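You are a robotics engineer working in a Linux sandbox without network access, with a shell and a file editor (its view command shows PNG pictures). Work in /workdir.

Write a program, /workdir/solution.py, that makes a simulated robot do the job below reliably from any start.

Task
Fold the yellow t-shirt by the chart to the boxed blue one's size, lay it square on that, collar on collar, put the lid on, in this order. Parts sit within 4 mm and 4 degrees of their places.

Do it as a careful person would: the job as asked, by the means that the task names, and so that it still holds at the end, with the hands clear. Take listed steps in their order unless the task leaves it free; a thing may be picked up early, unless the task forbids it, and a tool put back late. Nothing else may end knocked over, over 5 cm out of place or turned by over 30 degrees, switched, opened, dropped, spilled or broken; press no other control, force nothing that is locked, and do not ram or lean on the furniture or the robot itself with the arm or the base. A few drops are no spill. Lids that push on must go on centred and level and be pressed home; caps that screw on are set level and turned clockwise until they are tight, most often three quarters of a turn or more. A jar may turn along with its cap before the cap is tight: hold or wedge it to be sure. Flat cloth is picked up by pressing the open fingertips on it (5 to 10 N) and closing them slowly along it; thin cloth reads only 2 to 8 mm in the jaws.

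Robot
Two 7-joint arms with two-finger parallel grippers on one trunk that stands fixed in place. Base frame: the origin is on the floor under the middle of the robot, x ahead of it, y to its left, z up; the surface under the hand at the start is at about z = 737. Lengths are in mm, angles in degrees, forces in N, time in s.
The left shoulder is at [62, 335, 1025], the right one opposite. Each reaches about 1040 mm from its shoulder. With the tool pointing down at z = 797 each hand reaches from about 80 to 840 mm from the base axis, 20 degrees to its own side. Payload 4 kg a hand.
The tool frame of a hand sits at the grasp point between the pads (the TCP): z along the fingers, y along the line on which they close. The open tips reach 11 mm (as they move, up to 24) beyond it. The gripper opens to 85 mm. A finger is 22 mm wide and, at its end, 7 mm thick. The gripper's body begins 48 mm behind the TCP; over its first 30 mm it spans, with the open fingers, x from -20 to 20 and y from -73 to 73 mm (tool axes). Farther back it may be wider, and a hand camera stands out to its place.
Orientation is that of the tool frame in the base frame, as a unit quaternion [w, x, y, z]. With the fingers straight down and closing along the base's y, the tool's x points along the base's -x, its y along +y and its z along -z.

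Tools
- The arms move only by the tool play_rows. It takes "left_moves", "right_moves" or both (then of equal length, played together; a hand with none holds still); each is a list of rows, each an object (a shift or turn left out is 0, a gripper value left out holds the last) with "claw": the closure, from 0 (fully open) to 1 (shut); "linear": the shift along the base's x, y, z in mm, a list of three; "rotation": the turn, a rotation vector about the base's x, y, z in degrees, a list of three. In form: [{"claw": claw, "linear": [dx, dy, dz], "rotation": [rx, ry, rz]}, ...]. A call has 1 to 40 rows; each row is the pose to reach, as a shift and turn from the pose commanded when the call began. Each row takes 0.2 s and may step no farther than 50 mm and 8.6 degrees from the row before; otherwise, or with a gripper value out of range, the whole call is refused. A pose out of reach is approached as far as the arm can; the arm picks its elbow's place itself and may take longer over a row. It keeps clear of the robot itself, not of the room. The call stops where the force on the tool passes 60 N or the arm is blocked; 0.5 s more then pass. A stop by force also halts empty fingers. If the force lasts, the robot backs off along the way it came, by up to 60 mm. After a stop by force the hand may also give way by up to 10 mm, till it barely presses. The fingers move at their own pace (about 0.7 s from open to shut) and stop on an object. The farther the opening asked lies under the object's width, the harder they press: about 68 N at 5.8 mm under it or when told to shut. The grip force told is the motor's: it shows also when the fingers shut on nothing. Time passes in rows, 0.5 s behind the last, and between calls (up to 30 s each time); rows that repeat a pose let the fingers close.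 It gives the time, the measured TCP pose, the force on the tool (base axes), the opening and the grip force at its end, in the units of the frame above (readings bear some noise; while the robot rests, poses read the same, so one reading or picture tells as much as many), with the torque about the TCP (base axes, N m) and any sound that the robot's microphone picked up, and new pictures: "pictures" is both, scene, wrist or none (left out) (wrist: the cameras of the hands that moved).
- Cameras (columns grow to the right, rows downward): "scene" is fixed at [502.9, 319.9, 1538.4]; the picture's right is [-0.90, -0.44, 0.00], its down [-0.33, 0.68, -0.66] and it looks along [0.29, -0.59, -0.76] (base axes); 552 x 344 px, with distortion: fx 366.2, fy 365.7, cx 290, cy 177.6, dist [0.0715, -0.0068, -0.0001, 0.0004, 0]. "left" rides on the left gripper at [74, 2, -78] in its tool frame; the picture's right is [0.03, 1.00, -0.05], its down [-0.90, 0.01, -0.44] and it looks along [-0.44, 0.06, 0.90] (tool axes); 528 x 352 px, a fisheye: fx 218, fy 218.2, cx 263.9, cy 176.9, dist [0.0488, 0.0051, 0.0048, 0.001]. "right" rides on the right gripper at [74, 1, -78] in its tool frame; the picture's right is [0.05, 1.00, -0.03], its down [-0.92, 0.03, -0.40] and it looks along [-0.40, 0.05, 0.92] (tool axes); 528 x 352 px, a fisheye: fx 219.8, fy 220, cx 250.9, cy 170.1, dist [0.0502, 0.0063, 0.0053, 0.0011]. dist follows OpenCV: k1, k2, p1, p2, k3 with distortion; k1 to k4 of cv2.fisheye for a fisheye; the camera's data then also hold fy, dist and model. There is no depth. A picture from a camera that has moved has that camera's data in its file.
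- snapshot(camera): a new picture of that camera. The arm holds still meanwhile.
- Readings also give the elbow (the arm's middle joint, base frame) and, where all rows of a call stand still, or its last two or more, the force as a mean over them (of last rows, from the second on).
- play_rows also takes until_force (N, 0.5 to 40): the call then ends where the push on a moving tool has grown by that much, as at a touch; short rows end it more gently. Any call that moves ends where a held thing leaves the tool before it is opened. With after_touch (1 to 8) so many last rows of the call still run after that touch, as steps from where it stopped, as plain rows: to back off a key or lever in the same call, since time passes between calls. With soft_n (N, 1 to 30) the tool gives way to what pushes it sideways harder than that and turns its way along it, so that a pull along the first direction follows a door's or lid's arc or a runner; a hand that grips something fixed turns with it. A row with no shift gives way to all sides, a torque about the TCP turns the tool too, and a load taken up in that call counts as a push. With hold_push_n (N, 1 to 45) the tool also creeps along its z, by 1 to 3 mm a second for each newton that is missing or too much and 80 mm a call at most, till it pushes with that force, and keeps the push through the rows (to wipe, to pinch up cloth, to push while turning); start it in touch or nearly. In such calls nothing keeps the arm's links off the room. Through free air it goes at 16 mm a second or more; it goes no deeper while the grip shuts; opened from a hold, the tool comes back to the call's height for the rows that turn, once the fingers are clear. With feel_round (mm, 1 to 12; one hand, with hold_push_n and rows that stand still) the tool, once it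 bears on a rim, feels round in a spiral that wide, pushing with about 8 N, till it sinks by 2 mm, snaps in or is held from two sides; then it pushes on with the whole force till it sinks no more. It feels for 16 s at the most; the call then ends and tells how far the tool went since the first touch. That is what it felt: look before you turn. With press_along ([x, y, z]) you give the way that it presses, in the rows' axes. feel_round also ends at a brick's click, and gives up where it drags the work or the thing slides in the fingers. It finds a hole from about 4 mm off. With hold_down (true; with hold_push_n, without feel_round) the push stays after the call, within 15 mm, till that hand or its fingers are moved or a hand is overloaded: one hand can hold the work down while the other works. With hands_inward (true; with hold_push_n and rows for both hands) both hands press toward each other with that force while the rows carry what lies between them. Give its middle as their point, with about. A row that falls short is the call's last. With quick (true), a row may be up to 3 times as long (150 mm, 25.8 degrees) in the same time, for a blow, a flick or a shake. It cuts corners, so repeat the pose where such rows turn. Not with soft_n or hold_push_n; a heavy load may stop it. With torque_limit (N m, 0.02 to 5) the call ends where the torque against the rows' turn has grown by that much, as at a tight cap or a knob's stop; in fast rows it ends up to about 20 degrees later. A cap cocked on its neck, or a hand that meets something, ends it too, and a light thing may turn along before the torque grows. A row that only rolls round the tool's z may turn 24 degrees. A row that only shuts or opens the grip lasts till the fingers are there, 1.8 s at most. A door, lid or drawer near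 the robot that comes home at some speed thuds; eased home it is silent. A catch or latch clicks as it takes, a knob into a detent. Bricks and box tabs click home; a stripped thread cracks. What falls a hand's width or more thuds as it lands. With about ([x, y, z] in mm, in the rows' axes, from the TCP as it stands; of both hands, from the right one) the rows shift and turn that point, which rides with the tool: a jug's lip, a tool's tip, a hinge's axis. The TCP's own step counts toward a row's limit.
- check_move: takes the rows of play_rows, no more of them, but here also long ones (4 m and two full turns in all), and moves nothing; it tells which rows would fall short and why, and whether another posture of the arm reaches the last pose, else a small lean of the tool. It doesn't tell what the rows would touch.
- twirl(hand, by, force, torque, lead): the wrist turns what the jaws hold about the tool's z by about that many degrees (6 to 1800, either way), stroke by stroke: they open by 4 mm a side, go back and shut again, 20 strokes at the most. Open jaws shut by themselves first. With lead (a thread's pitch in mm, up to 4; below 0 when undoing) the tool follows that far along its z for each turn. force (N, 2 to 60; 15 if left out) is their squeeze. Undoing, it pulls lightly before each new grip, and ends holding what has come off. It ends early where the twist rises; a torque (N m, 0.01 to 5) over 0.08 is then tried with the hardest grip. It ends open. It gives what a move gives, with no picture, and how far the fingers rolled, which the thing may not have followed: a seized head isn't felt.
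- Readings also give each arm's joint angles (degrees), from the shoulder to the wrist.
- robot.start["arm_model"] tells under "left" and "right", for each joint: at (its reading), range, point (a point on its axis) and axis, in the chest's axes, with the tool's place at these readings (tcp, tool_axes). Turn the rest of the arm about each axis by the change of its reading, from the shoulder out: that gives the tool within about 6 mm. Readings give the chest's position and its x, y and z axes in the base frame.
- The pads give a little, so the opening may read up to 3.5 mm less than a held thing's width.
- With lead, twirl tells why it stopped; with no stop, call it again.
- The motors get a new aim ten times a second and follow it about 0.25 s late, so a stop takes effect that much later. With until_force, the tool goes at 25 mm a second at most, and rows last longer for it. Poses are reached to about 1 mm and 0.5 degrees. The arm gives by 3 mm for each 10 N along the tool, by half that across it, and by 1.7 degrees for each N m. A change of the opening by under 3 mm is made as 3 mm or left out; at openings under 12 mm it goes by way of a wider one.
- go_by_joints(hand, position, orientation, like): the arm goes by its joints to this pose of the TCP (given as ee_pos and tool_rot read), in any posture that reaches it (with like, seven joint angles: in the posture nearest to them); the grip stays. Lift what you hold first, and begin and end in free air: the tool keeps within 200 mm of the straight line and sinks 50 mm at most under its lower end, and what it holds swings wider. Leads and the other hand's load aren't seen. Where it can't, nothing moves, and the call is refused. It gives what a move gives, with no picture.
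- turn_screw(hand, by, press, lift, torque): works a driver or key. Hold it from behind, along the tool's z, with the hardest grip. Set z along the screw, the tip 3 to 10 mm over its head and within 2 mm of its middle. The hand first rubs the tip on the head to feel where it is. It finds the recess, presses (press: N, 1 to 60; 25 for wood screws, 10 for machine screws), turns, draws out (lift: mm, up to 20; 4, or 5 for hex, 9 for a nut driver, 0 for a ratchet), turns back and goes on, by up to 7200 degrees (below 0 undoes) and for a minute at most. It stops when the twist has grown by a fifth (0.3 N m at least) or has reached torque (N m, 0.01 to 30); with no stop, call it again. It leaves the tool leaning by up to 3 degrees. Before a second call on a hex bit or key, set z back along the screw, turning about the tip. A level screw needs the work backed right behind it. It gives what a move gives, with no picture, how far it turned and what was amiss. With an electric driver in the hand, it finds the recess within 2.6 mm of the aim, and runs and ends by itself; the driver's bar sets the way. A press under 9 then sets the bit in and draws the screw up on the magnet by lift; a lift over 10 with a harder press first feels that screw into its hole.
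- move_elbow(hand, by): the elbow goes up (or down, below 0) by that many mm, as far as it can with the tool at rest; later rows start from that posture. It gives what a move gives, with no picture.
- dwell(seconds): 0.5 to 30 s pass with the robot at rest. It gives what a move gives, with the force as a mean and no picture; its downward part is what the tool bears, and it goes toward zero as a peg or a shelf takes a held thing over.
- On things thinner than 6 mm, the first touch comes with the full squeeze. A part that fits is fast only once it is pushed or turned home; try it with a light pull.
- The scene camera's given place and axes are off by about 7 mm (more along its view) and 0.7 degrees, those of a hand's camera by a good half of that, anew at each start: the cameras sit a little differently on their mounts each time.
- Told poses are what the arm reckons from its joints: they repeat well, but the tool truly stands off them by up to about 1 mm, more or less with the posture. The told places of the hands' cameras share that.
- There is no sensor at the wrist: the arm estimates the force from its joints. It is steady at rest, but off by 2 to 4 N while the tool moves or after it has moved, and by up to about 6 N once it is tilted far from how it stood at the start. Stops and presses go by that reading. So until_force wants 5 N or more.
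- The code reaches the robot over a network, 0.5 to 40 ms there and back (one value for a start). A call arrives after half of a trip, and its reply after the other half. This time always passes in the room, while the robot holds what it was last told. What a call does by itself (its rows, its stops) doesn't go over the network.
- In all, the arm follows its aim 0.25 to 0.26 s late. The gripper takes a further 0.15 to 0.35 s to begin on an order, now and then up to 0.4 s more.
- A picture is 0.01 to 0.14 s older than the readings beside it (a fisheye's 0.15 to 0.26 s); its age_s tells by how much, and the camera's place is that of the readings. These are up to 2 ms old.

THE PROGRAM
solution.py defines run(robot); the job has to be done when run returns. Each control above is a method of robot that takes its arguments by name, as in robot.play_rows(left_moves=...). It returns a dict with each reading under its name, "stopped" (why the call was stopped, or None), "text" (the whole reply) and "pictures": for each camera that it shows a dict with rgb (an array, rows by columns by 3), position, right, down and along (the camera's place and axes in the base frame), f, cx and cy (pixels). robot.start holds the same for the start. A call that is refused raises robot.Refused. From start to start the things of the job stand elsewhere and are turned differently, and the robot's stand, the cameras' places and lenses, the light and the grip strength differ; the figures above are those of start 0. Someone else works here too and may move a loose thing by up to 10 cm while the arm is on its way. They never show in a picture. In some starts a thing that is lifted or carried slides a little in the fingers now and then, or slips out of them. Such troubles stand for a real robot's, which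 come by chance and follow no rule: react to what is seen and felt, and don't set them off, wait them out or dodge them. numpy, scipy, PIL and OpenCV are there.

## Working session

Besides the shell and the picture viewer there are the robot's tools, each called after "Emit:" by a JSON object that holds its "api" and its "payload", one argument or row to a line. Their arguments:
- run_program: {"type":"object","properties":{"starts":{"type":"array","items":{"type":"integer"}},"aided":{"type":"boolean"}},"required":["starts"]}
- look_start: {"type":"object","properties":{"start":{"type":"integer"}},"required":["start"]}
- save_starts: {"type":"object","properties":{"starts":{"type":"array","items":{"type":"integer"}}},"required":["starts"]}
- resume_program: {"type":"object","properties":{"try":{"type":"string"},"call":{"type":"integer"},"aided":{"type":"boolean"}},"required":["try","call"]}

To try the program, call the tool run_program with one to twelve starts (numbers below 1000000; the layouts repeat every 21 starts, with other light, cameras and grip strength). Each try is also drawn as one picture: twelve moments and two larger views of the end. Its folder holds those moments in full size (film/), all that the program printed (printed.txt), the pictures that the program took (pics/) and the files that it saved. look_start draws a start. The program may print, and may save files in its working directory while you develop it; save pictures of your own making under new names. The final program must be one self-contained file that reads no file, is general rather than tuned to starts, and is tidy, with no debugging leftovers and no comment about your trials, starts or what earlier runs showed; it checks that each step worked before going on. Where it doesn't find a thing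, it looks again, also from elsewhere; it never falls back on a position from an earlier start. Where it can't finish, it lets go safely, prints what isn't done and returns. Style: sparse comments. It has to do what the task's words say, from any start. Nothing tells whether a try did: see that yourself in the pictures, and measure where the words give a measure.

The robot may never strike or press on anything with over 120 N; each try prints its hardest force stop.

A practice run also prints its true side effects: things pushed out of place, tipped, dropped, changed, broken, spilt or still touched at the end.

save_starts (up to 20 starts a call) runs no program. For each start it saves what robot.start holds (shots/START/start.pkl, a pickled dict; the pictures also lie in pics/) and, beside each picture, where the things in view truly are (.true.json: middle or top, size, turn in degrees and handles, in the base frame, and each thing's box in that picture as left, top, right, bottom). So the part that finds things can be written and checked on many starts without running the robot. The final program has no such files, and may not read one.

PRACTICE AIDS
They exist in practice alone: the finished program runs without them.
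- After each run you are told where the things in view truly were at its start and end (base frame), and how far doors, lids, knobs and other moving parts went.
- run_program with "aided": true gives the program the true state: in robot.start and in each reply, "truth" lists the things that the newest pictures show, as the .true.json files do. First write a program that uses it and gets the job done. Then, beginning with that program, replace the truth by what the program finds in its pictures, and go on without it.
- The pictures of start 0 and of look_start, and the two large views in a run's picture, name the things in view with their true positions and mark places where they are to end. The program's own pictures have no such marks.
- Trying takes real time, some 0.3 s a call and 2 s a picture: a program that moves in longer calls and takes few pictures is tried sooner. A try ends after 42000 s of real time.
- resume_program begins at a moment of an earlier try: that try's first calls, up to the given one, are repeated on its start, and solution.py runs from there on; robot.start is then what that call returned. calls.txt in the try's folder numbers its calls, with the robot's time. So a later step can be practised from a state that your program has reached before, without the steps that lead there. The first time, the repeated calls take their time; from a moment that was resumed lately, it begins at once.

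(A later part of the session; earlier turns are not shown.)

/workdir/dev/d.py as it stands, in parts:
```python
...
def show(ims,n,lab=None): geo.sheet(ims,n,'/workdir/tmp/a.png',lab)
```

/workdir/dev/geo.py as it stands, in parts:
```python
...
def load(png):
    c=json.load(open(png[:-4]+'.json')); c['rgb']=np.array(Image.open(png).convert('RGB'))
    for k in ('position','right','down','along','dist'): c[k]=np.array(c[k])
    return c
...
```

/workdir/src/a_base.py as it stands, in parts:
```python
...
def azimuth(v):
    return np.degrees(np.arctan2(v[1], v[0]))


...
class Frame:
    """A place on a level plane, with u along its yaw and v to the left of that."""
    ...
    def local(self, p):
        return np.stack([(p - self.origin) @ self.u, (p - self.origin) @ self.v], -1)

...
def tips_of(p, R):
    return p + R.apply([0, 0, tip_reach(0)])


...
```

View /workdir/tmp/a.png

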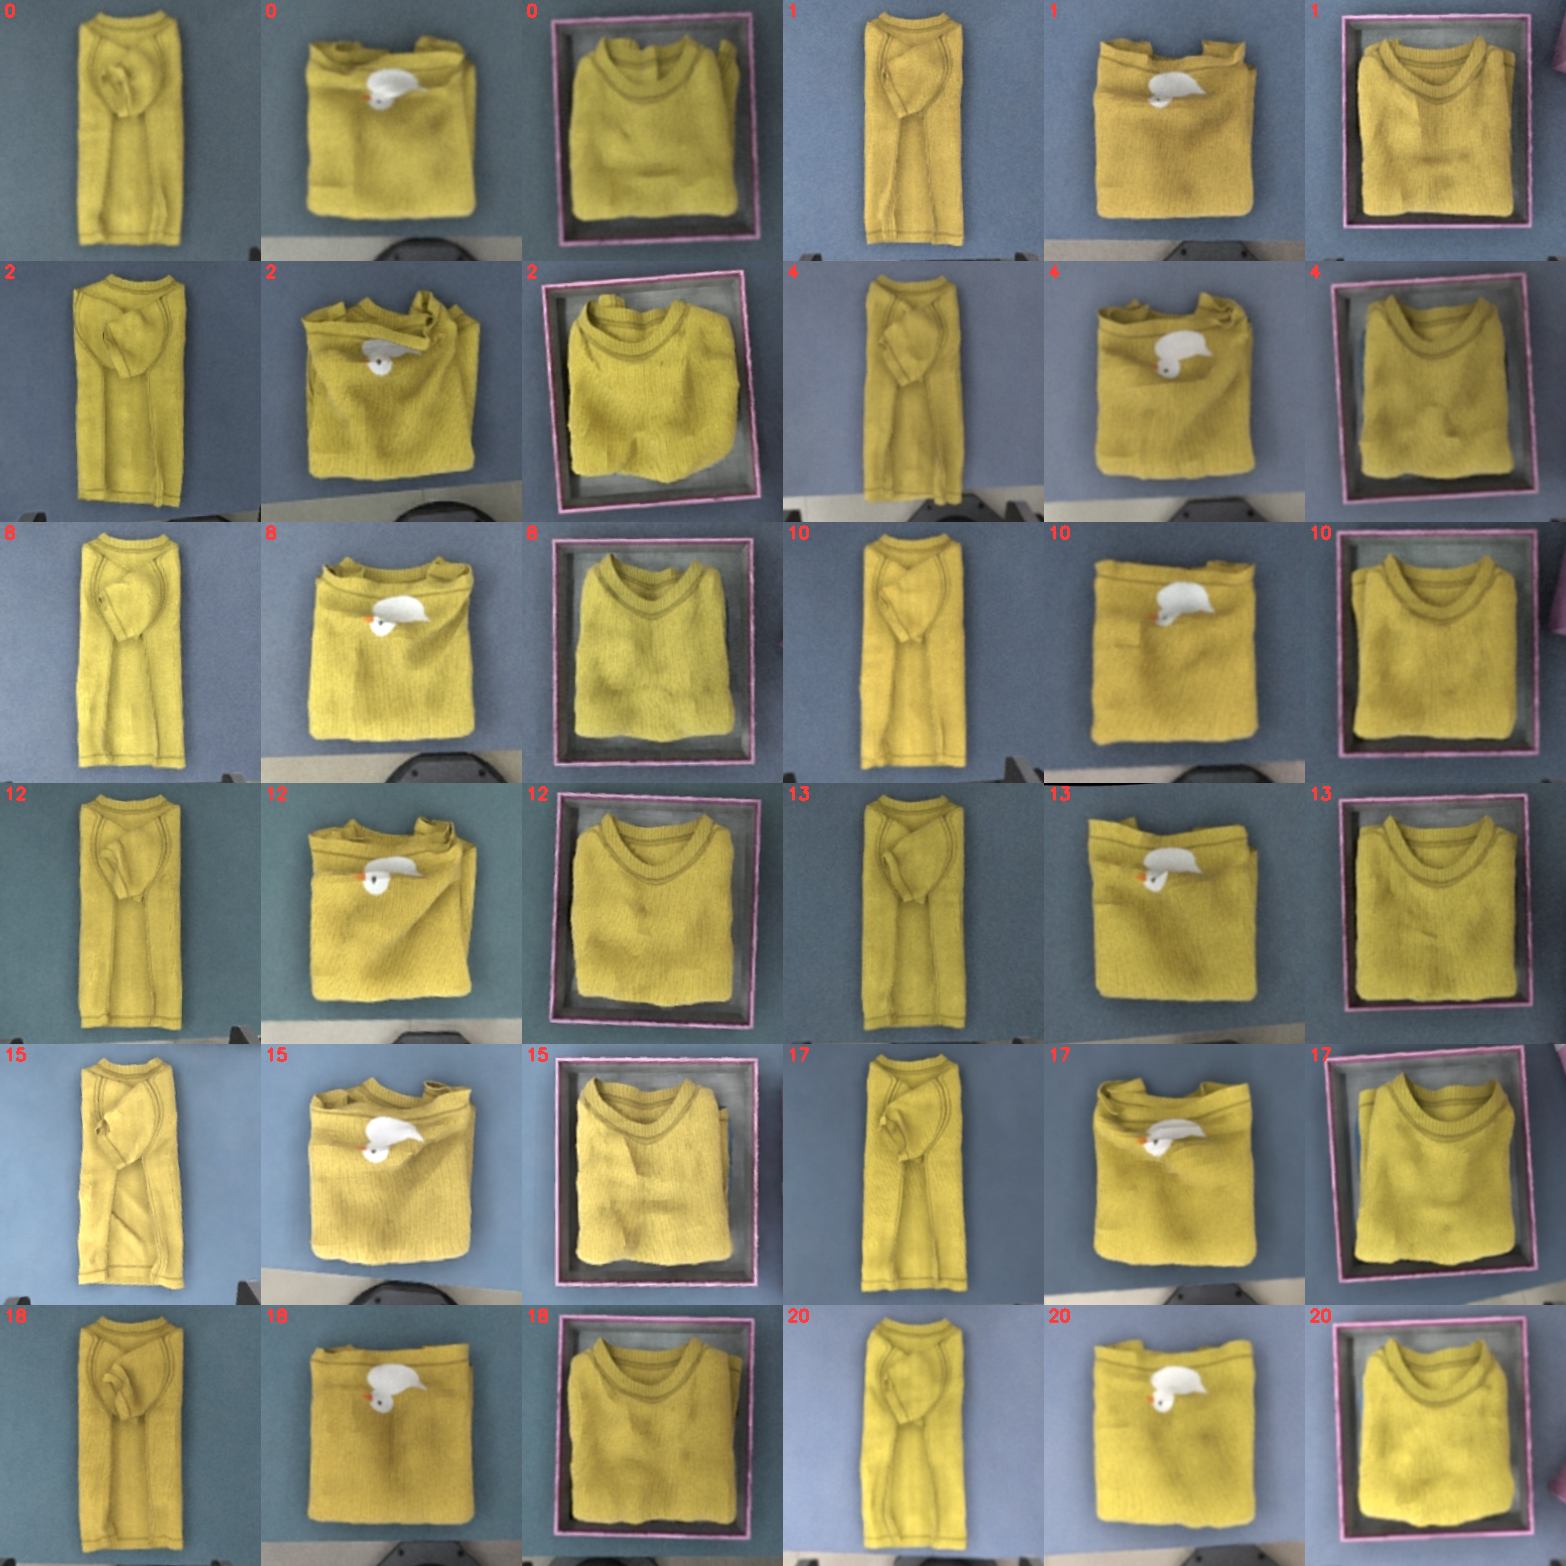

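```bash
cd /workdir; cat dev/after.py; cat dev/d.py | head -60; grep -E "gaps|overhang|plan" runs/025_start2/log.txt runs/025_start4/log.txt | cut -c1-220; for s in 8 15; do awk '/>>> put_lid_on/,0' runs/025_start$s/log.txt | grep -E "ribbon|LID|grip_lid|find_lid" | cut -c1-160; done; grep overhang runs/025_start*/log.txt | grep -v -- "-[0-9]"
```

```text
import sys; sys.path.insert(0,'/workdir/dev')
from d import *
# after.py RUNGLOB REGEX count radius [cols]: first fitted look after each match
ims=[];lab=[]
for run in sorted(glob.glob(f'/workdir/runs/{sys.argv[1]}')):
    L=open(run+'/log.txt').read().splitlines(); want=False; n=0
    for l in L:
        if re.search(sys.argv[2],l): want=True
        m=re.match(r'#(\d+) === (fit_shirt|fit_rectangle)',l)
        if want and m and n<int(sys.argv[3]):
            pic,T=pk(os.path.basename(run),f'p{int(m.group(1)):03d}_'); want=False; n+=1
            v=[float(x) for x in re.findall(r'-?\d+\.\d*',l)[:4]]; f=Frame(v[:3],v[3]); c=Cloth(pic,f.moved(180 if 'shirt' in m.group(2) else 0))
            r=float(sys.argv[4]); ims.append(Draw(pic,Frame(c.points.mean(0),v[3]),r,r/160,1.1).im); lab.append(run.split('start')[-1]+' #'+m.group(1))
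show(ims,int(sys.argv[5]) if len(sys.argv)>5 else 6,lab)
import sys,glob,pickle,json,re,os
sys.path[:0]=['/workdir/dev','/workdir/src']
import geo
from core import *
def rundir(name): return sorted(glob.glob(f'/workdir/runs/{name}'))[-1]
def pk(run,k):
    fs=sorted(glob.glob(rundir(run)+'/p*.pkl'))
    f=fs[k] if isinstance(k,int) else [f for f in fs if k in os.path.basename(f)][-1]
    d,g,T=pickle.load(open(f,'rb')); return Picture(d,g),T
class Draw:
    def __init__(s,pic,frame,radius,res,gain=1.0):
        s.v=TopView(pic,frame,radius,res); s.im=np.ascontiguousarray((s.v.rgb[::-1,::-1]*gain).clip(0,255).astype(np.uint8)); s.n=(len(s.im)-1)/2
    def px(s,P):
        l=s.v.frame.local(np.asarray(P,float))/s.v.res
        return np.round(s.n-l[...,::-1]).astype(np.int32)
    def poly(s,P,c=(255,0,0),closed=True): cv2.polylines(s.im,[s.px(P)],closed,c,1,cv2.LINE_AA)
    def dot(s,P,c=(255,0,0),r=4):
        for p in np.atleast_2d(s.px(P)): cv2.circle(s.im,tuple(map(int,p)),r,c,1 if r>1 else -1,cv2.LINE_AA)
    def arrow(s,a,b,c=(0,0,255)): cv2.arrowedLine(s.im,tuple(map(int,s.px(a))),tuple(map(int,s.px(b))),c,1,cv2.LINE_AA,tipLength=0.08)
def show(ims,n,lab=None): geo.sheet(ims,n,'/workdir/tmp/a.png',lab)
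runs/025_start2/log.txt:gaps [ 3.7 24.4 27.7  1.2  1.2 36.4]
runs/025_start2/log.txt:plan 50 1.23 {'left': [(-9, -18), (-10, -26), (-10, -33), (-11, -37)], 'right': [(-11, 7), (-11, 7), (-11, 7), (-11, 7)]}
runs/025_start2/log.txt:gaps [ 3.3 10.5 11.5  3.8  7.5  8.5]
runs/025_start2/log.txt:plan 50 0.88 {'left': [(17, 20), (18, 22), (19, 25), (21, 27)], 'right': [(0, 0), (0, 0), (0, 0), (0, 0)]}
runs/025_start2/log.txt:gaps [ 3.  10.1 10.6  3.3  6.4  8.8]
runs/025_start2/log.txt:plan 50 2.37 {'left': [(17, 0), (17, -4), (14, -1), (18, 1)], 'right': [(31, 0), (25, 2), (16, 20), (16, 28)]}
runs/025_start2/log.txt:gaps [3.1 1.2 0.2]
runs/025_start2/log.txt:plan 50 4.00 {'left': [(8, 0), (5, -2), (6, -29), (8, -55)], 'right': [(13, 0), (10, 6), (18, 15), (25, 23)]}
runs/025_start2/log.txt:plan 50 1.28 {'left': [(-12, 0), (-16, -2), (-17, -12), (-18, 6)], 'right': [(-12, 0), (-17, 2), (-25, 8), (-38, -15)]}
runs/025_start2/log.txt:overhang -18.30 0.0
runs/025_start2/log.txt:overhang 48.58 8.90
runs/025_start4/log.txt:gaps [ 2.3  0.7  1.4 28.6  0.6  1.7]
runs/025_start4/log.txt:plan 50 0.0 {'left': [(0, 0), (0, 0), (0, 0), (0, 0)], 'right': [(0, 0), (0, 0), (0, 0), (0, 0)]}
runs/025_start4/log.txt:gaps [26.2  0.9 11.1  0.6  0.8  5.5]
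runs/025_start4/log.txt:plan 50 0.0 {'left': [(0, 0), (0, 0), (0, 0), (0, 0)], 'right': [(0, 0), (0, 0), (0, 0), (0, 0)]}
runs/025_start4/log.txt:gaps [13.1  0.8  3.2  4.2  0.8  2.6]
runs/025_start4/log.txt:plan 50 0.05 {'left': [(0, 0), (0, 0), (0, 0), (0, 0)], 'right': [(-1, 13), (-1, 13), (-1, 13), (-1, 13)]}
runs/025_start4/log.txt:gaps [ 3.6  1.   4.1 12.   1.   0.6]
runs/025_start4/log.txt:plan 50 0.0 {'left': [(0, 0), (0, 0), (0, 0), (0, 0)], 'right': [(0, 0), (0, 0), (0, 0), (0, 0)]}
runs/025_start4/log.txt:gaps [24.6  1.1  7.5  0.5  0.5  4.9]
runs/025_start4/log.txt:plan 50 0.0 {'left': [(0, 0), (0, 0), (0, 0), (0, 0)], 'right': [(0, 0), (0, 0), (0, 0), (0, 0)]}
runs/025_start4/log.txt:gaps [2.8 1.  3.5 3.8 0.4 2.8]
runs/025_start4/log.txt:plan 50 0.46 {'left': [(7, 0), (3, -2), (3, 9), (4, 16)], 'right': [(14, 0), (8, 0), (3, 19), (1, 36)]}
runs/025_start4/log.txt:gaps [3.  0.9 5.9]
runs/025_start4/log.txt:plan 50 0.77 {'left': [(11, 0), (9, -2), (7, -18), (6, -34)], 'right': [(27, 0), (22, 0), (13, -15), (16, -27)]}
runs/025_start4/log.txt:plan 50 1.00 {'left': [(-16, 0), (-17, 4), (-18, -2), (-22, 22)], 'right': [(-16, 0), (-18, 3), (-25, 10), (-39, -9)]}
runs/025_start4/log.txt:overhang -24.61 0.0
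runs/025_start4/log.txt:overhang 49.66 9.17
#100 === fit_ribbon -> F([ 624.6 -601.3  805.9], 37.9)
#100 === find_lid -> F([ 624.6 -601.3  805.9], 37.9)
#103 === fit_ribbon -> F([ 623.9 -596.6  805.9], 37.9)
#103 === find_lid -> F([ 623.9 -596.6  805.9], 37.9)
LID [  -1.9 -294.1] 45.43
#103 >>> grip_lid
#104 [1005s t=181.0] grip_lid:1015 stop=None
#105 [1008s t=186.2] grip_lid:1016 stop=stopped in row 3 (right hand): the force on the tool changed by as much as was asked; the commanded pose now lies on the
#106 [1008s t=186.9] grip_lid:1019 stop=None
#108 === fit_ribbon -> None
#108 === grip_lid -> None
#114 === fit_ribbon -> F([ 541.7 -613.9  805.9], 37.9)
#114 === find_lid -> F([ 541.7 -613.9  805.9], 37.9)
#117 === fit_ribbon -> F([ 543.  -613.4  805.9], 37.9)
#117 === find_lid -> F([ 543.  -613.4  805.9], 37.9)
LID [ -80.  -321.3] 45.48
#120 >>> grip_lid
#121 [1021s t=203.4] grip_lid:1015 stop=None
#122 [1024s t=208.4] grip_lid:1016 stop=stopped in row 3 (right hand): the force on the tool changed by as much as was asked; the commanded pose now lies on the
#123 [1025s t=209.9] grip_lid:1019 stop=None
#125 === fit_ribbon -> F([ 543.4 -614.4  811.7], 37.9)
#126 [1028s t=212.9] grip_lid:1025 stop=None
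#126 === grip_lid -> F([ 543.4 -614.4  811.7], 37.9)
#130 === fit_ribbon -> F([ 663.7 -308.4  903.9], -7.2)
#138 === fit_ribbon -> F([ 663.9 -304.5  805.9], -7.6)
#138 === find_lid -> F([ 663.9 -304.5  805.9], -7.6)
LID [-0.7  1. ] -0.18
#120 === fit_ribbon -> F([ 737.4 -469.8  806.4], 14.7)
#120 === find_lid -> F([ 737.4 -469.8  806.4], 14.7)
#123 === fit_ribbon -> F([ 734.4 -463.6  806.4], 14.8)
#123 === find_lid -> F([ 734.4 -463.6  806.4], 14.8)
LID [ -19. -243.] 0.79
#123 >>> grip_lid
#124 [1037s t=220.0] grip_lid:1015 stop=None
#125 [1040s t=224.1] grip_lid:1016 stop=stopped in row 3 (right hand): the force on the tool changed by as much as was asked; the commanded pose now lies on the
#126 [1041s t=224.8] grip_lid:1019 stop=None
#128 === fit_ribbon -> None
#128 === grip_lid -> None
#133 === fit_ribbon -> F([ 765.8 -508.5  806.4], 14.4)
#133 === find_lid -> F([ 765.8 -508.5  806.4], 14.4)
#136 === fit_ribbon -> F([ 764.9 -507.8  806.4], 14.4)
#136 === find_lid -> F([ 764.9 -507.8  806.4], 14.4)
LID [  -0.1 -293.2] 0.39
#139 >>> grip_lid
#140 [1052s t=238.4] grip_lid:1015 stop=None
#141 [1055s t=243.4] grip_lid:1016 stop=stopped in row 3 (right hand): the force on the tool changed by as much as was asked; the commanded pose now lies on the
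#142 [1055s t=244.1] grip_lid:1019 stop=None
#144 === fit_ribbon -> F([ 763.8 -509.3  812.5], 14.4)
#145 [1058s t=246.7] grip_lid:1025 stop=None
#145 === grip_lid -> F([ 763.8 -509.3  812.5], 14.4)
#149 === fit_ribbon -> F([ 692.1 -224.8  904.4], 13.9)
#156 === fit_ribbon -> F([ 693.7 -222.9  806.4], 13.9)
#156 === find_lid -> F([ 693.7 -222.9  806.4], 13.9)
LID [0.  0.1] -0.02
runs/025_start0/log.txt:overhang 49.25 12.24
runs/025_start1/log.txt:overhang 49.84 11.85
runs/025_start10/log.txt:overhang 46.82 4.20
runs/025_start12/log.txt:overhang 49.40 5.09
runs/025_start13/log.txt:overhang 45.82 0.27
runs/025_start15/log.txt:overhang 49.92 11.43
runs/025_start17/log.txt:overhang 49.68 7.44
runs/025_start18/log.txt:overhang 51.69 7.06
runs/025_start2/log.txt:overhang 48.58 8.90
runs/025_start20/log.txt:overhang 45.21 8.19
runs/025_start4/log.txt:overhang 49.66 9.17
runs/025_start8/log.txt:overhang 49.76 12.85
```

View /workdir/runs/025_start2/film.png

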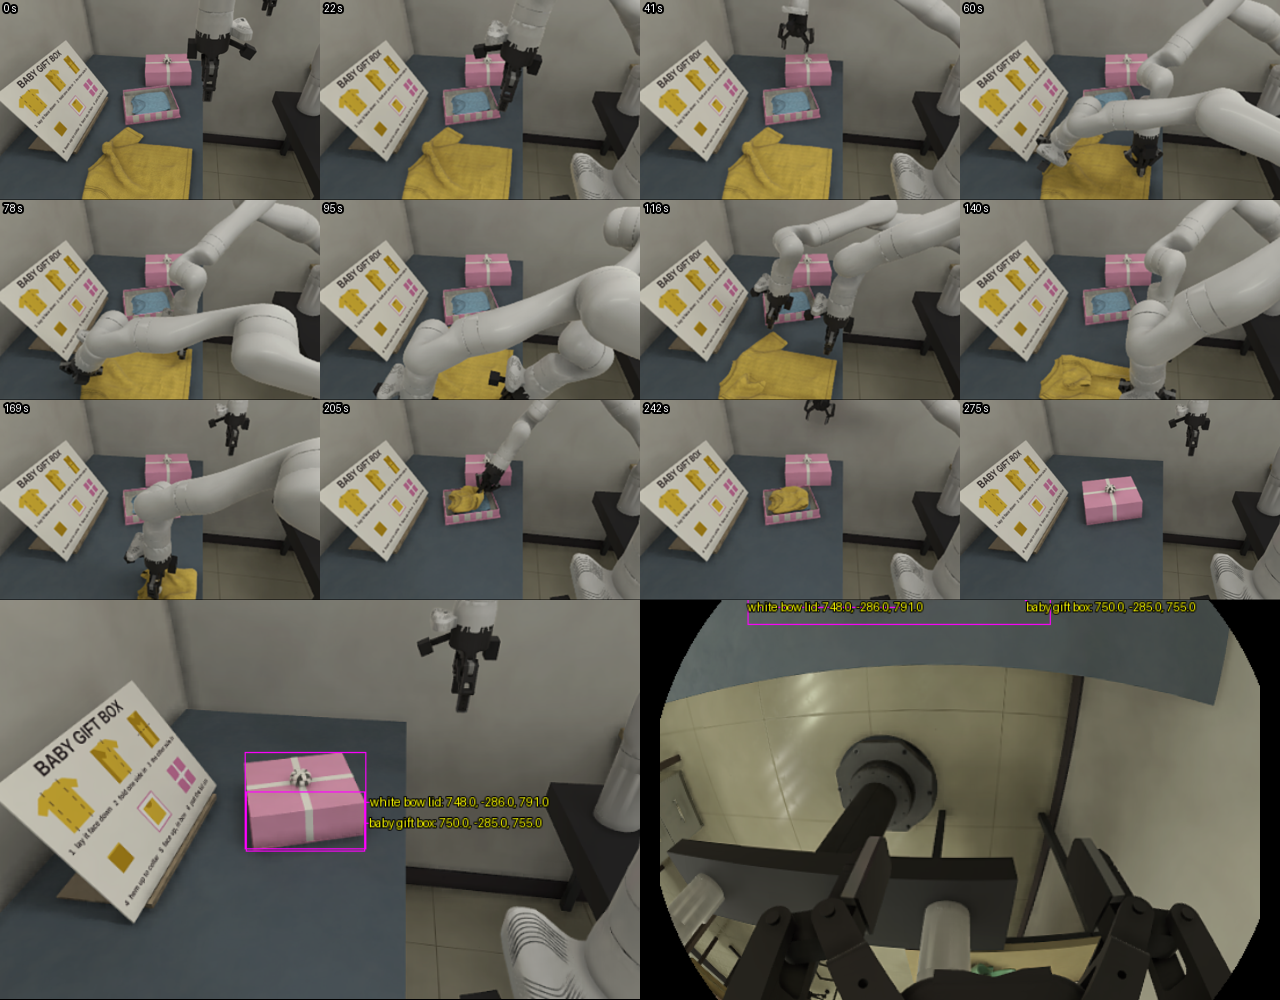

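```bash
cd /workdir; python3 dev/after.py '025_start[24]' '>>> spread|=== stroke|=== fold_side' 9 240 5
```

```text
(no output)
```

View /workdir/tmp/a.png

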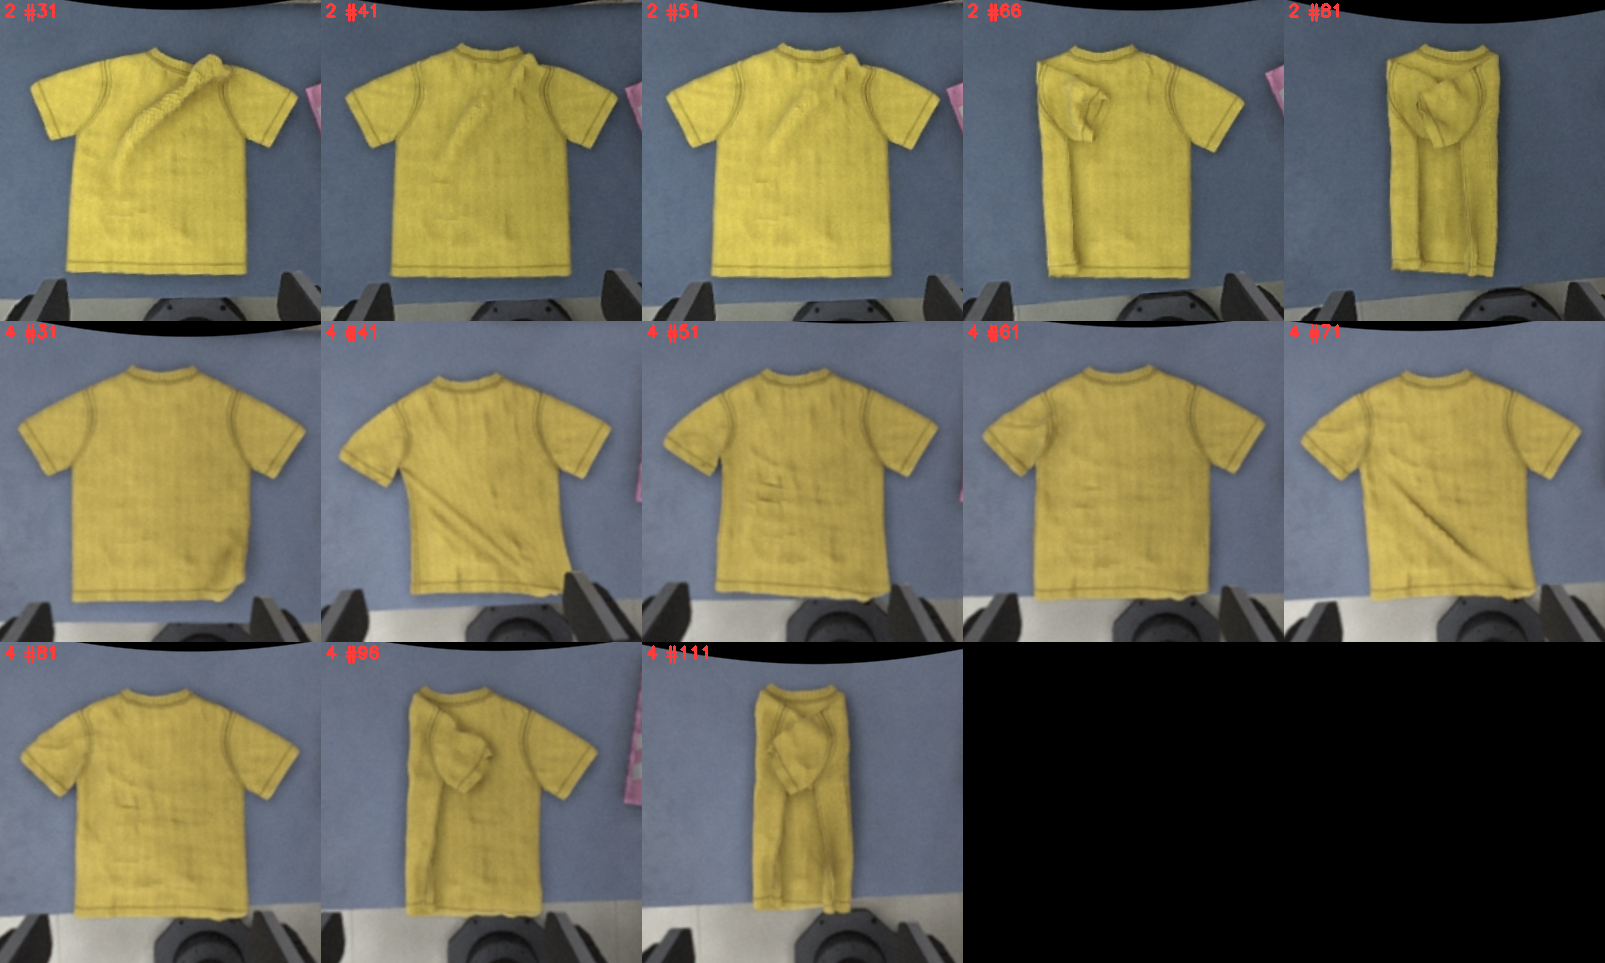

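```bash
cd /workdir; for r in $(ls -d runs/01[5-9]_start* runs/02[45]_start* | sort -t t -k3 -n); do [ -f $r/log.txt ] && { echo -n "$(basename $r): "; grep -E "^gaps" $r/log.txt | sed -E 's/gaps //; s/\.[0-9]*//g; s/ +/ /g' | tr '\n' ' ' | cut -c1-220; echo; }; done | grep -v '^$'
```

```text
019_start0: [2 0 2 7 0 4] [4 0 2 ] 
024_start0: [2 1 1 6 0 2] [5 0 2] 
025_start0: [2 0 2 7 0 3] [5 0 1] 
015_start1: [107 1 1 3 2 1 2 1 3 1 5] 0 [3 1 1 2 1 1 1 1 2 1 4] 0 
019_start1: [106 1 2 3 0 2] [9 0 2 4 0 1] [4 0 3 3 1 1] [10 1 2 3 1 1] [10 1 2 2 0 0] 
024_start1: [106 0 1 5 1 1] [4 1 1 3 0 2] [4 0 0] 
025_start1: [106 0 2 5 0 0] [2 1 2 4 0 2] [3 0 1] 
015_start2: [ 5 2 20 30 27 6 35 5 2 1 4] 0 [ 2 0 9 12 10 1 0 2 2 1 4] 0 
019_start2: [ 3 24 27 1 2 35] [ 1 1 14 4 1 7] [ 1 2 14 4 2 8] [9 0 1] 
024_start2: [ 3 23 27 2 1 35] [ 2 1 3 8 15 4] [2 0 8 3 0 7] [4 0 0] 
025_start2: [ 3 24 27 1 1 36] [ 3 10 11 3 7 8] [ 3 10 10 3 6 8] [3 1 0] 
019_start3: [2 0 1 3 0 1] [3 0 0] 
016_start4: [ 2 0 0 26 0 1] [3 0 1 2 1 1] [2 0 0] [4 0 0] [3 0 0] [3 0 0] 
018_start4: [ 2 0 2 26 0 2] [2 0 3 1 1 3 ] [ 77 145 2 1 0 1] 
019_start4: [ 2 0 1 28 0 3 ] [8 0 1 0 0 1 ] [0 1 0] 
024_start4: [ 2 1 1 28 0 2 ] [17 0 2 1 0 2] [2 0 5 6 1 3 ] [2 0 6] 
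025_start4: [ 2 0 1 28 0 1] [26 0 11 0 0 5] [13 0 3 4 0 2] [ 3 1 4 12 1 0] [24 1 7 0 0 4] [2 1 3 3 0 2] [3 0 5] 
019_start5: [ 5 1 2 104 0 1] [2 0 1 1 1 1] [2 1 1] 
015_start6: [ 6 1 3 3 33 12 18 8 1 1 76] 0 
019_start6: [86 1 1 10 0 1] [ 0 0 2 13 1 0] [ 0 0 2 14 0 0] [11 0 2] [9 0 4] 
015_start7: [ 3 1 1 1 1 1 1 6 1 1 84] 0 [2 1 3 1 2 1 3 2 1 1 1] 0 
016_start7: [ 2 0 1 84 0 1] [2 1 1 0 0 1] [1 0 0] [ 1 66 13] [193 65 1] [ 4 176 266] [ 4 136 206] [ 5 133 205 ] [145 228 103] [ 11 155 219] [ 3 162 217] 
018_start7: [ 2 1 0 84 0 1 ] [2 0 1 0 1 1] [0 0 0] 
019_start7: [ 2 0 0 84 0 0] [3 1 0 2 1 1] [1 0 1] 
017_start8: 
019_start8: [3 0 3 5 0 1] [3 0 1] 
024_start8: [3 0 3 5 0 3] [3 0 1] 
025_start8: [2 0 2 4 0 3] [3 1 1] 
017_start9: 
019_start9: [17 1 2 4 0 2] [ 1 0 7 16 0 10] [1 0 5 7 1 6] [ 3 0 17 ] [ 2 0 16] 
015_start10: [ 1 2 38 84 2 1 2 3 3 1 4] 0 [2 0 7 3 6 1 4 3 3 1 5] 0 
019_start10: [ 2 65 2 9 0 1] [1 1 4 7 1 4] [5 0 2] [6 1 1] 
024_start10: [ 1 65 1 8 0 2 ] [1 0 4 7 1 2] [7 0 1] 
025_start10: [ 1 65 3 9 0 1] [2 0 2 6 1 3] [7 0 1] 
019_start11: [ 2 0 1 90 0 1] [2 1 3 1 1 2] [0 0 1 ] 
016_start12: [2 0 1 4 0 1] [3 0 1 4 1 1] [3 1 1 3 0 0] [3 0 1 4 1 1] 
018_start12: [2 0 1 4 0 1] [3 0 0] 
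024_start12: [2 0 2 4 0 2] [3 1 0] 
025_start12: [2 0 2 3 0 2] [3 1 0] 
024_start13: [ 2 1 1 66 0 3] [2 1 0 2 0 1] [2 0 1] 
025_start13: [ 1 0 1 67 0 2] [2 1 1 1 0 2] [0 1 1] 
016_start14: [3 0 1 4 0 1 ] [3 0 0] 
017_start14: 
018_start14: [3 0 0 4 0 0] [3 0 2 ] 
016_start15: [ 1 0 2 5 26 32 ] [ 4 14 11 1 1 0] [ 2 9 10 2 1 1] [6 1 1 ] [ 1 66 12] [ 3 60 19] [28 15 0] [ 0 1 18] [ 1 1 16] [ 0 1 16] [ 1 0 17] [ 0 0 14] [ 0 0 18] 
018_start15: [ 0 1 3 5 27 33] [ 1 1 3 3 10 2] [2 1 2 ] 
024_start15: [ 0 0 1 3 25 31] [ 1 1 2 4 11 9 ] [1 1 1 3 1 5] [4 1 4] 
025_start15: [ 1 1 2 4 26 32] [ 4 1 3 46 6 1 ] [10 0 2 1 0 2] [1 1 0] 
017_start16: 
024_start17: [ 2 0 1 3 11 3] [1 0 1 4 0 2] [2 0 2] 
025_start17: [ 2 0 1 4 11 3] [2 1 1 4 1 3] [4 0 1] 
015_start18: [11 0 3 2 1 0 1 1 2 1 93] 0 [4 1 2 3 3 1 2 2 3 1 5] 0 
024_start18: [ 8 0 2 90 0 1] [7 0 0 6 1 1 ] [3 0 0] 
025_start18: [11 0 2 92 0 1] [4 0 2 3 1 2] [2 0 1] 
016_start20: [ 2 67 5 4 0 2 ] [ 3 1 11 3 1 7] [2 2 2 2 0 2] [2 0 2] 
018_start20: [ 1 67 5 5 1 2] [15 0 4 2 1 4] [0 0 1 5 0 0] [4 0 0] 
024_start20: [ 2 67 5 5 0 2 ] [ 4 1 13 2 1 9] [ 2 0 11 3 2 6] [4 0 3] 
025_start20: [ 1 67 5 5 0 2 ] [15 1 8 5 0 4] [0 6 1 2 0 0] [3 1 0] 
017_start29: 
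017_start35: 
```

```bash
cd /workdir; ls -t src/*.py | head; cat $(ls -t src/t*.py | head -1); cat dev/watch.py; grep -E ">>> (lay_in|clamp|square_up|put_lid_on)" runs/025_start{1,2,13,17,18}/log.txt; sed -n 1,12p runs/025_start2/calls.txt; grep -c check runs/025_start2/calls.txt
```

```text
src/core.py
src/c_job.py
src/a_base.py
src/dbg.py
src/t4.py
src/res.py
src/b_see.py
src/ed.py
src/t3.py
src/t2.py

def droop(job, label):
    job.arms.picture("right", job.arms.call("snapshot", camera="right")); Y = TRUTH["yellow"]
    p, R = job.arms.pose("right"); tip = tips_of(p, R); F = Frame(tip, azimuth(R.apply([1, 0, 0])) + 90)
    P = np.array([Y["centre"], Y["neck"]] + Y["own_corners"][:2])
    log("DROOP", label, job.arms.now["t"], np.c_[F.local(P), P[:, 2] - tip[2]].round().tolist(), Y["top_z"] - tip[2])

def clamp(self, grip):
    def pose(u, v, height, roll):
        return tips_at(grip(u, v, height), tool(grip.yaw + 90, 0, -roll))

    way_in = [pose(-42, -60, 130, 30), pose(-47, 0, 70, 55), pose(-42, 0, 8, 76), pose(0, 0, 0, 76)]
    self.arms.move({"right": [pose(0, -60, 200, 0)]})
    self.arms.go_elbow_up("right", *way_in[0])
    if not self.arms.move({"right": way_in[1:]}):
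        self.arms.move({"right": [(*pose(0, 0, 3 * k, 76), 85 - 85 * k / 4) for k in (1, 2, 3, 4, 4)]})
    droop(self, "shut")
    self.arms.move({"right": [pose(5, 0, 60, 76), pose(25, 0, 130, 65), pose(48, -30, 185, 40), pose(48, -60, 215, 0)]}, step=30)
    return self.arms.holds("right")
Job.clamp = clamp

def run(robot):
    job = self = restore(robot, "019_start*"); arms = job.arms
    for l, r in (([0, 0, 10], [0, 0, 10]), ([50, -300, 0], [0, 40, 0]), ([700, 0, 0], [0, 0, 0])):
        t = _time.time()
        r = robot.check_move(left_moves=[{"linear": l}], right_moves=[{"linear": r}]); log("CHECK", _time.time() - t, {k: v for k, v in r.items() if k != "truth"})
    free, length = job.pick_up()
    for s in (0, 1, 1, 2, 4):
        if s: arms.call("dwell", seconds=s)
        droop(job, s)
from d import *
ims=[];lab=[]
for run in sys.argv[1:]:
  for l in open(rundir(run)+'/log.txt'):
    if l.startswith('RESULT') or ('stop=' in l and 'stop=None' not in l): print(l.strip()[:200])
    if l.startswith('WATCH'):
        print(l.strip()); n=int(l.split()[1]); pic,_=pk(run,f'p{n:03d}_')
        ims.append(cv2.resize(np.asarray(pic.data['rgb'])[0:176,144:384],(390,286),interpolation=cv2.INTER_CUBIC)); lab.append(re.search(r'\(.*?\)|over',l).group(0))
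  fs=sorted(glob.glob(rundir(run)+'/p*_right.pkl'))
  for f in fs:
    d,g,T=pickle.load(open(f,'rb'))
    if 0.5<g[2]<15 or f==fs[-1]: ims.append(np.asarray(d['rgb'])[0:286,69:459]); lab.append(run)
show(ims,4,lab)
runs/025_start1/log.txt:#79 >>> lay_in
runs/025_start1/log.txt:#93 >>> clamp
runs/025_start1/log.txt:#103 >>> square_up
runs/025_start1/log.txt:#125 >>> put_lid_on
runs/025_start2/log.txt:#89 >>> lay_in
runs/025_start2/log.txt:#103 >>> clamp
runs/025_start2/log.txt:#113 >>> square_up
runs/025_start2/log.txt:#135 >>> put_lid_on
runs/025_start13/log.txt:#79 >>> lay_in
runs/025_start13/log.txt:#93 >>> clamp
runs/025_start13/log.txt:#103 >>> square_up
runs/025_start13/log.txt:#125 >>> put_lid_on
runs/025_start17/log.txt:#79 >>> lay_in
runs/025_start17/log.txt:#93 >>> clamp
runs/025_start17/log.txt:#103 >>> square_up
runs/025_start17/log.txt:#125 >>> put_lid_on
runs/025_start18/log.txt:#79 >>> lay_in
runs/025_start18/log.txt:#93 >>> clamp
runs/025_start18/log.txt:#103 >>> square_up
runs/025_start18/log.txt:#125 >>> put_lid_on
1 5.4 s play_rows
2 8.9 s play_rows
3 9.9 s dwell
4 9.9 s snapshot
5 14.7 s play_rows
6 17.2 s play_rows
7 18.7 s play_rows
8 22.2 s play_rows
9 23.2 s dwell
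10 23.2 s snapshot
11 26.4 s play_rows
12 27.4 s dwell
5
```

```bash
cd /workdir; cat src/t3.py; grep -n -B1 -A1 check runs/025_start2/calls.txt | head -12; tail -2 runs/025_start2/calls.txt; for s in 1 2 13 8; do awk '/>>> clamp/,/>>> square_up/' runs/025_start$s/log.txt | cut -c1-260; done
```

```text
def run(robot):
    job = Job(robot); arms = job.arms
    arms.go({hand: arms.swing(hand, job.rest(hand)[0], 0) for hand in SIDE})
    cloth = job.see_cloth(job.spot_yellow(job.first.values()), 3, 250)
    job.shirt, _ = cloth.fit_shirt(); job.touch_table(cloth)
    rng = np.random.default_rng(int(abs(robot.start["left_ee_pos"][2]) * 10))
    cases = [(36, -1), (50, -1), (36, -2.5), (50, -2.5), (36, 0.5), (62, -1)]
    for k in rng.permutation(6):
        o, z = cases[k]
        job.see_shirt(); sh = job.shirt
        R = tool(sh.yaw, 26)
        grips = {"left": (sh(264, 185), sh.v), "right": (sh(36, -112), -sh.v)}
        pose = lambda h, x: tips_on(at(grips[h][0] + grips[h][1] * (x / 2 - (o - 36) * 0.8), job.table + z), R, x)
        job.hover({h: pose(h, o) for h in SIDE}, o)
        arms.move({h: [(pose(h, o)[0] + d * UP, R) for d in (16, 6, 0)] for h in SIDE})
        f0 = [arms.push(h) for h in SIDE]
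        arms.move({h: [(*pose(h, x), x) for x in np.linspace(o, 0, 5)[1:]] + [(None, None)] for h in SIDE})
        o1 = [arms.opening(h) for h in SIDE]
        arms.pictures(*SIDE)
        arms.move({h: [(pose(h, 0)[0] + 40 * UP - 12 * grips[h][1], R)] for h in SIDE})
        o2 = [arms.opening(h) for h in SIDE]
        arms.pictures(*SIDE); c = TRUTH["yellow"]["own_corners"]
        log("PINCH", o, z, f0, o1, o2, [round(c[i][2] - job.table) for i in (2, 0)], _N[0])
        arms.move({h: [(pose(h, 0)[0] + 5 * UP, R), (pose(h, 0)[0] + 5 * UP + 5 * grips[h][1], R, 30), (pose(h, 0)[0] + 5 * UP + 10 * grips[h][1], R), (pose(h, 0)[0] + 5 * UP + 45 * grips[h][1], R)] for h in SIDE})
31-31 48.9 s snapshot
32:32 51.1 s check_move
33-33 54.5 s play_rows
--
42-42 67.3 s snapshot
43:43 69.1 s check_move
44-44 72.6 s play_rows
--
53-53 84.6 s snapshot
54:54 86.3 s check_move
55-55 89.4 s play_rows
--
166 272.3 s snapshot
167 274.6 s play_rows
#93 >>> clamp
#94 [566s t=165.0] clamp:934 stop=None
       right [489.3 -49.1 965.5] F [1.1, -0.1, 1.0] o 85.3 0.1 q [ 11  37 -40  78  24  74  25]
#95 JUMP right [ 42.  29. -20. 112.  57.  47. -25.] [41.9, 29.0, -20.4, 111.9, 57.6, 47.2, -25.6]
#96 [569s t=170.7] clamp:936 stop=None
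       right [480.2  14.1 747.4] F [0.8, -1.2, 1.5] o 85.3 0.1 q [ 81  75  11 101  87  65 -86]
#97 [605s t=173.2] clamp:937 stop=None
       right [480.1  13.6 759.2] F [0.3, -0.7, 1.5] o 8.9 15.7 q [ 81  73  11 102  88  65 -85]
#98 [702s t=177.7] clamp:942 stop=None
       right [536.4 -60.7 971. ] F [-0.8, 2.7, 1.3] o 8.4 14.6 q [ 15  38 -27  70  17  76  36]
#98 === clamp -> True
#98 === pick_up -> (119.13, 163.98)
#99 [867s t=185.4] lay_in:976 stop=None
       right [ 736.3 -402.9  972.4] F [-0.7, 1.2, 0.1] o 7.6 13.4 q [ -3  56  15  30 -12  92 -91]
#101 snap {'camera': 'right'} [[[738.0, -401.0, 913.0], [[779.0, -354.0, 979.0], [721.0, -337.0, 824.0], [695.0, -463.0, 828.0], [761.0, -467.0, 962.0]], 989.0, [[729.0, -371.0, 816.0], [725.0, -432.0, 820.0], [747.0, -363.0, 906.0], [726.0, -438.0, 902.0]], 0
#101 === find_box -> F([ 600.6 -377.5  782.5], -10.7)
#102 [984s t=190.5] lay_in:984 stop=None
       right [ 548.3 -364.6  815.3] F [-0.8, 1.4, 0.3] o 7.6 13.5 q [  5  32   9 121 -14   3 -86]
#103 [1028s t=193.4] lay_in:987 stop=None
       right [ 516.6 -357.7  888.7] F [0.1, 0.9, -0.3] o 33.5 0.0 q [ 15  20  20 123 -11  14 -89]
#103 >>> square_up
#103 >>> clamp
#104 [593s t=181.1] clamp:934 stop=None
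       right [510.4 -48.3 957.6] F [0.4, 0.6, 0.8] o 85.2 0.1 q [  1  49 -66  75  44  82  20]
#105 JUMP right [ 38.  29. -20. 114.  63.  40. -21.] [38.4, 28.7, -19.5, 114.4, 62.2, 40.4, -20.7]
#106 [596s t=186.5] clamp:936 stop=None
       right [493.2  14.7 739.2] F [-0.9, 0.8, 2.5] o 85.2 0.2 q [ 80  76  13 106  98  64 -94]
#107 [620s t=188.6] clamp:937 stop=None
       right [493.3  14.2 751.6] F [-0.7, 0.5, 2.5] o 6.5 35.8 q [ 80  75  13 107  99  64 -93]
#108 [714s t=193.2] clamp:942 stop=None
       right [557.6 -52.3 963.1] F [0.8, 1.8, 0.6] o 6.5 36.0 q [ 14  43 -32  65  21  78  41]
#108 === clamp -> True
#108 === pick_up -> (119.83, 163.41)
#109 [844s t=200.4] lay_in:976 stop=None
       right [ 880.8 -244.7  963.1] F [0.2, 2.2, 0.7] o 6.0 35.6 q [  2  61  -7  27   0  64 -77]
#111 snap {'camera': 'right'} [[[895.0, -241.0, 897.0], [[913.0, -180.0, 852.0], [861.0, -186.0, 922.0], [876.0, -306.0, 932.0], [947.0, -291.0, 898.0]], 976.0, [[900.0, -218.0, 794.0], [865.0, -282.0, 792.0], [901.0, -227.0, 888.0], [900.0, -275.0, 890.0]], 0
#111 === find_box -> F([ 757.7 -283.8  774.6], 18.2)
#112 [948s t=205.3] lay_in:984 stop=None
       right [ 703.8 -299.5  805.4] F [0.0, -0.1, 1.5] o 6.0 35.7 q [-11  47 -15  97   1   8 -70]
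#113 [988s t=208.2] lay_in:987 stop=None
       right [ 664.3 -311.9  874.4] F [0.4, 0.7, 1.2] o 34.0 0.1 q [-16  36 -18 102   0  14 -68]
#113 >>> square_up
#93 >>> clamp
#94 [548s t=163.2] clamp:934 stop=None
       right [497.1 -90.9 967.4] F [-0.3, 1.3, 0.3] o 85.1 0.0 q [ 12  32 -27  81  15  70  28]
#95 JUMP right [ 39.  28. -20. 112.  55.  49. -28.] [39.7, 28.1, -18.8, 111.6, 54.1, 48.9, -26.7]
#96 [552s t=169.8] clamp:936 stop=None
       right [497.2 -26.8 750.8] F [-0.5, -2.2, -0.8] o 85.1 0.1 q [ 74  75   8 100  84  69 -83]
#97 [566s t=171.4] clamp:937 stop=None
       right [496.7 -26.4 762.8] F [-1.1, -2.6, -0.7] o 6.1 51.5 q [ 74  73   8 101  84  69 -82]
#98 [675s t=176.4] clamp:942 stop=None
       right [ 542.2 -108.8  973.7] F [0.3, 3.0, 1.4] o 6.1 52.4 q [ 11  35 -24  74  14  73  34]
#98 === clamp -> True
#98 === pick_up -> (123.77, 164.60)
#99 [952s t=184.7] lay_in:976 stop=None
       right [ 794.2 -481.6  980.5] F [-1.5, 1.5, -0.5] o 6.1 51.7 q [ -9  57  14  29 -13  79 -85]
#101 snap {'camera': 'right'} [[[799.0, -480.0, 921.0], [[851.0, -419.0, 852.0], [772.0, -415.0, 944.0], [749.0, -527.0, 830.0], [825.0, -553.0, 848.0]], 1000.0, [[812.0, -446.0, 820.0], [788.0, -516.0, 822.0], [816.0, -436.0, 917.0], [794.0, -518.0, 914.0]], 
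#101 === find_box -> F([ 664.8 -461.1  786.4], -9.3)
#102 [1071s t=189.6] lay_in:984 stop=None
       right [ 605.3 -447.6  818.5] F [-0.2, -0.6, 1.2] o 6.1 51.4 q [-12  37   1 111 -18   6 -69]
#103 [1103s t=192.3] lay_in:987 stop=None
       right [ 570.1 -441.3  890.5] F [1.2, 0.8, -1.1] o 33.8 0.1 q [ -8  25   7 114 -17  14 -70]
#103 >>> square_up
#83 >>> clamp
#84 [546s t=138.1] clamp:934 stop=None
       right [466.8 -57.2 954.8] F [-1.5, -0.7, 3.1] o 85.2 0.1 q [ 17  32 -27  85  15  67  36]
#85 JUMP right [ 42.  27. -21. 119.  63.  42. -29.] [43.2, 26.7, -19.4, 119.2, 62.4, 41.8, -28.4]
#86 [550s t=144.6] clamp:936 stop=None
       right [453.    5.5 736.2] F [-1.9, -1.7, 1.3] o 85.2 0.0 q [ 82  76   8 108  94  68 -95]
#87 [565s t=146.1] clamp:937 stop=None
       right [452.7   6.5 748.7] F [-1.2, -1.1, 1.4] o 7.6 20.2 q [ 82  74   8 108  94  69 -93]
#88 [657s t=150.6] clamp:942 stop=None
       right [514.8 -63.1 960.6] F [-0.8, 0.3, 0.4] o 7.2 20.0 q [ 11  38 -35  75  22  73  36]
#88 === clamp -> True
#88 === pick_up -> (119.92, 164.69)
#89 [826s t=159.0] lay_in:976 stop=None
       right [ 802.  -326.3  962.4] F [-2.5, -0.6, -0.4] o 6.8 19.5 q [  3  58   8  28  -5  81 -98]
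#91 snap {'camera': 'right'} [[[807.0, -327.0, 896.0], [[795.0, -261.0, 906.0], [774.0, -382.0, 910.0], [817.0, -399.0, 938.0], [840.0, -268.0, 945.0]], 975.0, [[822.0, -299.0, 802.0], [799.0, -357.0, 800.0], [823.0, -300.0, 892.0], [801.0, -365.0, 889.0]], 0.
#91 === find_box -> F([ 669.4 -309.5  771.9], -7.6)
#92 [953s t=164.1] lay_in:984 stop=None
       right [ 615.4 -298.7  804.5] F [0.9, -1.2, 1.0] o 6.8 18.9 q [  14   39   11  111   -1    6 -105]
#93 [994s t=167.0] lay_in:987 stop=None
       right [ 580.1 -293.8  876.9] F [-1.1, -1.2, -0.3] o 34.0 0.0 q [  19   27   15  114    0   14 -105]
#93 >>> square_up
```

```bash
cd /workdir; cat dev/hang.py; cat > dev/hang2.py <<'E'
from d import *
ims=[];lab=[]
np.set_printoptions(precision=0,suppress=True,linewidth=200)
for run in sorted(glob.glob(f'/workdir/runs/{sys.argv[1]}'),key=lambda r:int(r.split('start')[-1])):
    for f in sorted(glob.glob(run+'/p*_right.pkl')):
        d,g,T=pickle.load(open(f,'rb'))
        if 0.5<g[2]<15:
            Y=T['yellow']; tip=tips_of(*g[:2]); F=Frame(tip,azimuth(g[1].apply([1,0,0]))+90)
            P=np.array([Y['centre'],Y['neck']]+Y['own_corners'][:2])
            print(run.split('start')[-1],g[2],np.c_[F.local(P),P[:,2]-tip[2]].ravel(),round(Y['top_z']-tip[2]))
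            ims.append(np.asarray(d['rgb'])[20:330,69:459]); lab.append(run.split('start')[-1])
show(ims,4,lab)
E
python3 dev/hang2.py '025_*'
```

```text
from d import *
np.set_printoptions(precision=0,suppress=True,linewidth=200)
ims=[];lab=[]
for run in sorted(glob.glob(f'/workdir/runs/{sys.argv[1]}'),key=lambda r:int(r.split('start')[-1])):
    s=run.split('start')[-1]; prev=None
    for f in sorted(glob.glob(run+'/p*_right.pkl')):
        d,g,T=pickle.load(open(f,'rb'))
        if 0.5<g[2]<15:
            ims.append(np.asarray(d['rgb'])[:,66:462]); lab.append(s)
            for t in (prev,T):
                if not t: continue
                o=np.array(t['yellow']['own_corners']); print(s,'hem',np.linalg.norm(o[0]-o[1]).round(),'sl',np.linalg.norm(o[2]-o[3]).round(),end=' | ')
            tip=tips_of(g[0],g[1]); F=Frame(tip,azimuth(g[1].apply([1,0,0]))+90); Y=T['yellow']
            P=np.array(Y['own_corners'][:2]+[Y['neck'],Y['centre']]); print('open',g[2],np.c_[F.local(P),P[:,2]-tip[2]].ravel(),'top',(Y['top_z']-tip[2]).round())
        prev=T
show(ims,4,lab)
0 6.4 [   2.    2.  -40.   53.    1. -106.    4.   13. -142.  -15.  -45. -141.] 34
1 7.6 [   0.    2.  -36.  -15.    9. -114.  -15.   29. -133.   -7.  -31. -129.] 40
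2 6.0 [   3.   -0.  -44.   38.    1. -112.   15.   20. -147.  -38.  -31. -149.] 35
4 5.7 [  -0.    4.  -39.   31.   -1. -114.   16.   31. -141.   12.  -24. -129.] 35
8 6.8 [  -0.    0.  -43.   -2.    4. -124.   11.   30. -137.   -4.  -31. -139.] 36
10 6.8 [  -1.    1.  -36.   19.   -3. -117.    1.   35. -137.   -9.  -40. -137.] 42
12 6.0 [  -0.    3.  -39.   24.    4. -117.   10.   23. -138.   13.  -27. -134.] 37
13 6.1 [  -2.    2.  -36.   17.    0. -115.    5.   37. -137.   -6.  -36. -135.] 43
15 5.6 [   0.    3.  -39.   33.   19. -119.    2.   32. -137.    2.  -28. -123.] 38
17 6.3 [  -3.   -3.  -35.   26.  -18. -111.   -8.   21. -135.  -19.  -34. -136.] 41
18 6.5 [   1.    1.  -34.    9.   12. -114.  -15.   28. -125.   -7.  -49. -129.] 41
20 6.3 [  -3.    1.  -41.    3.    6. -124.   -3.   27. -141.  -14.  -35. -145.] 40
```

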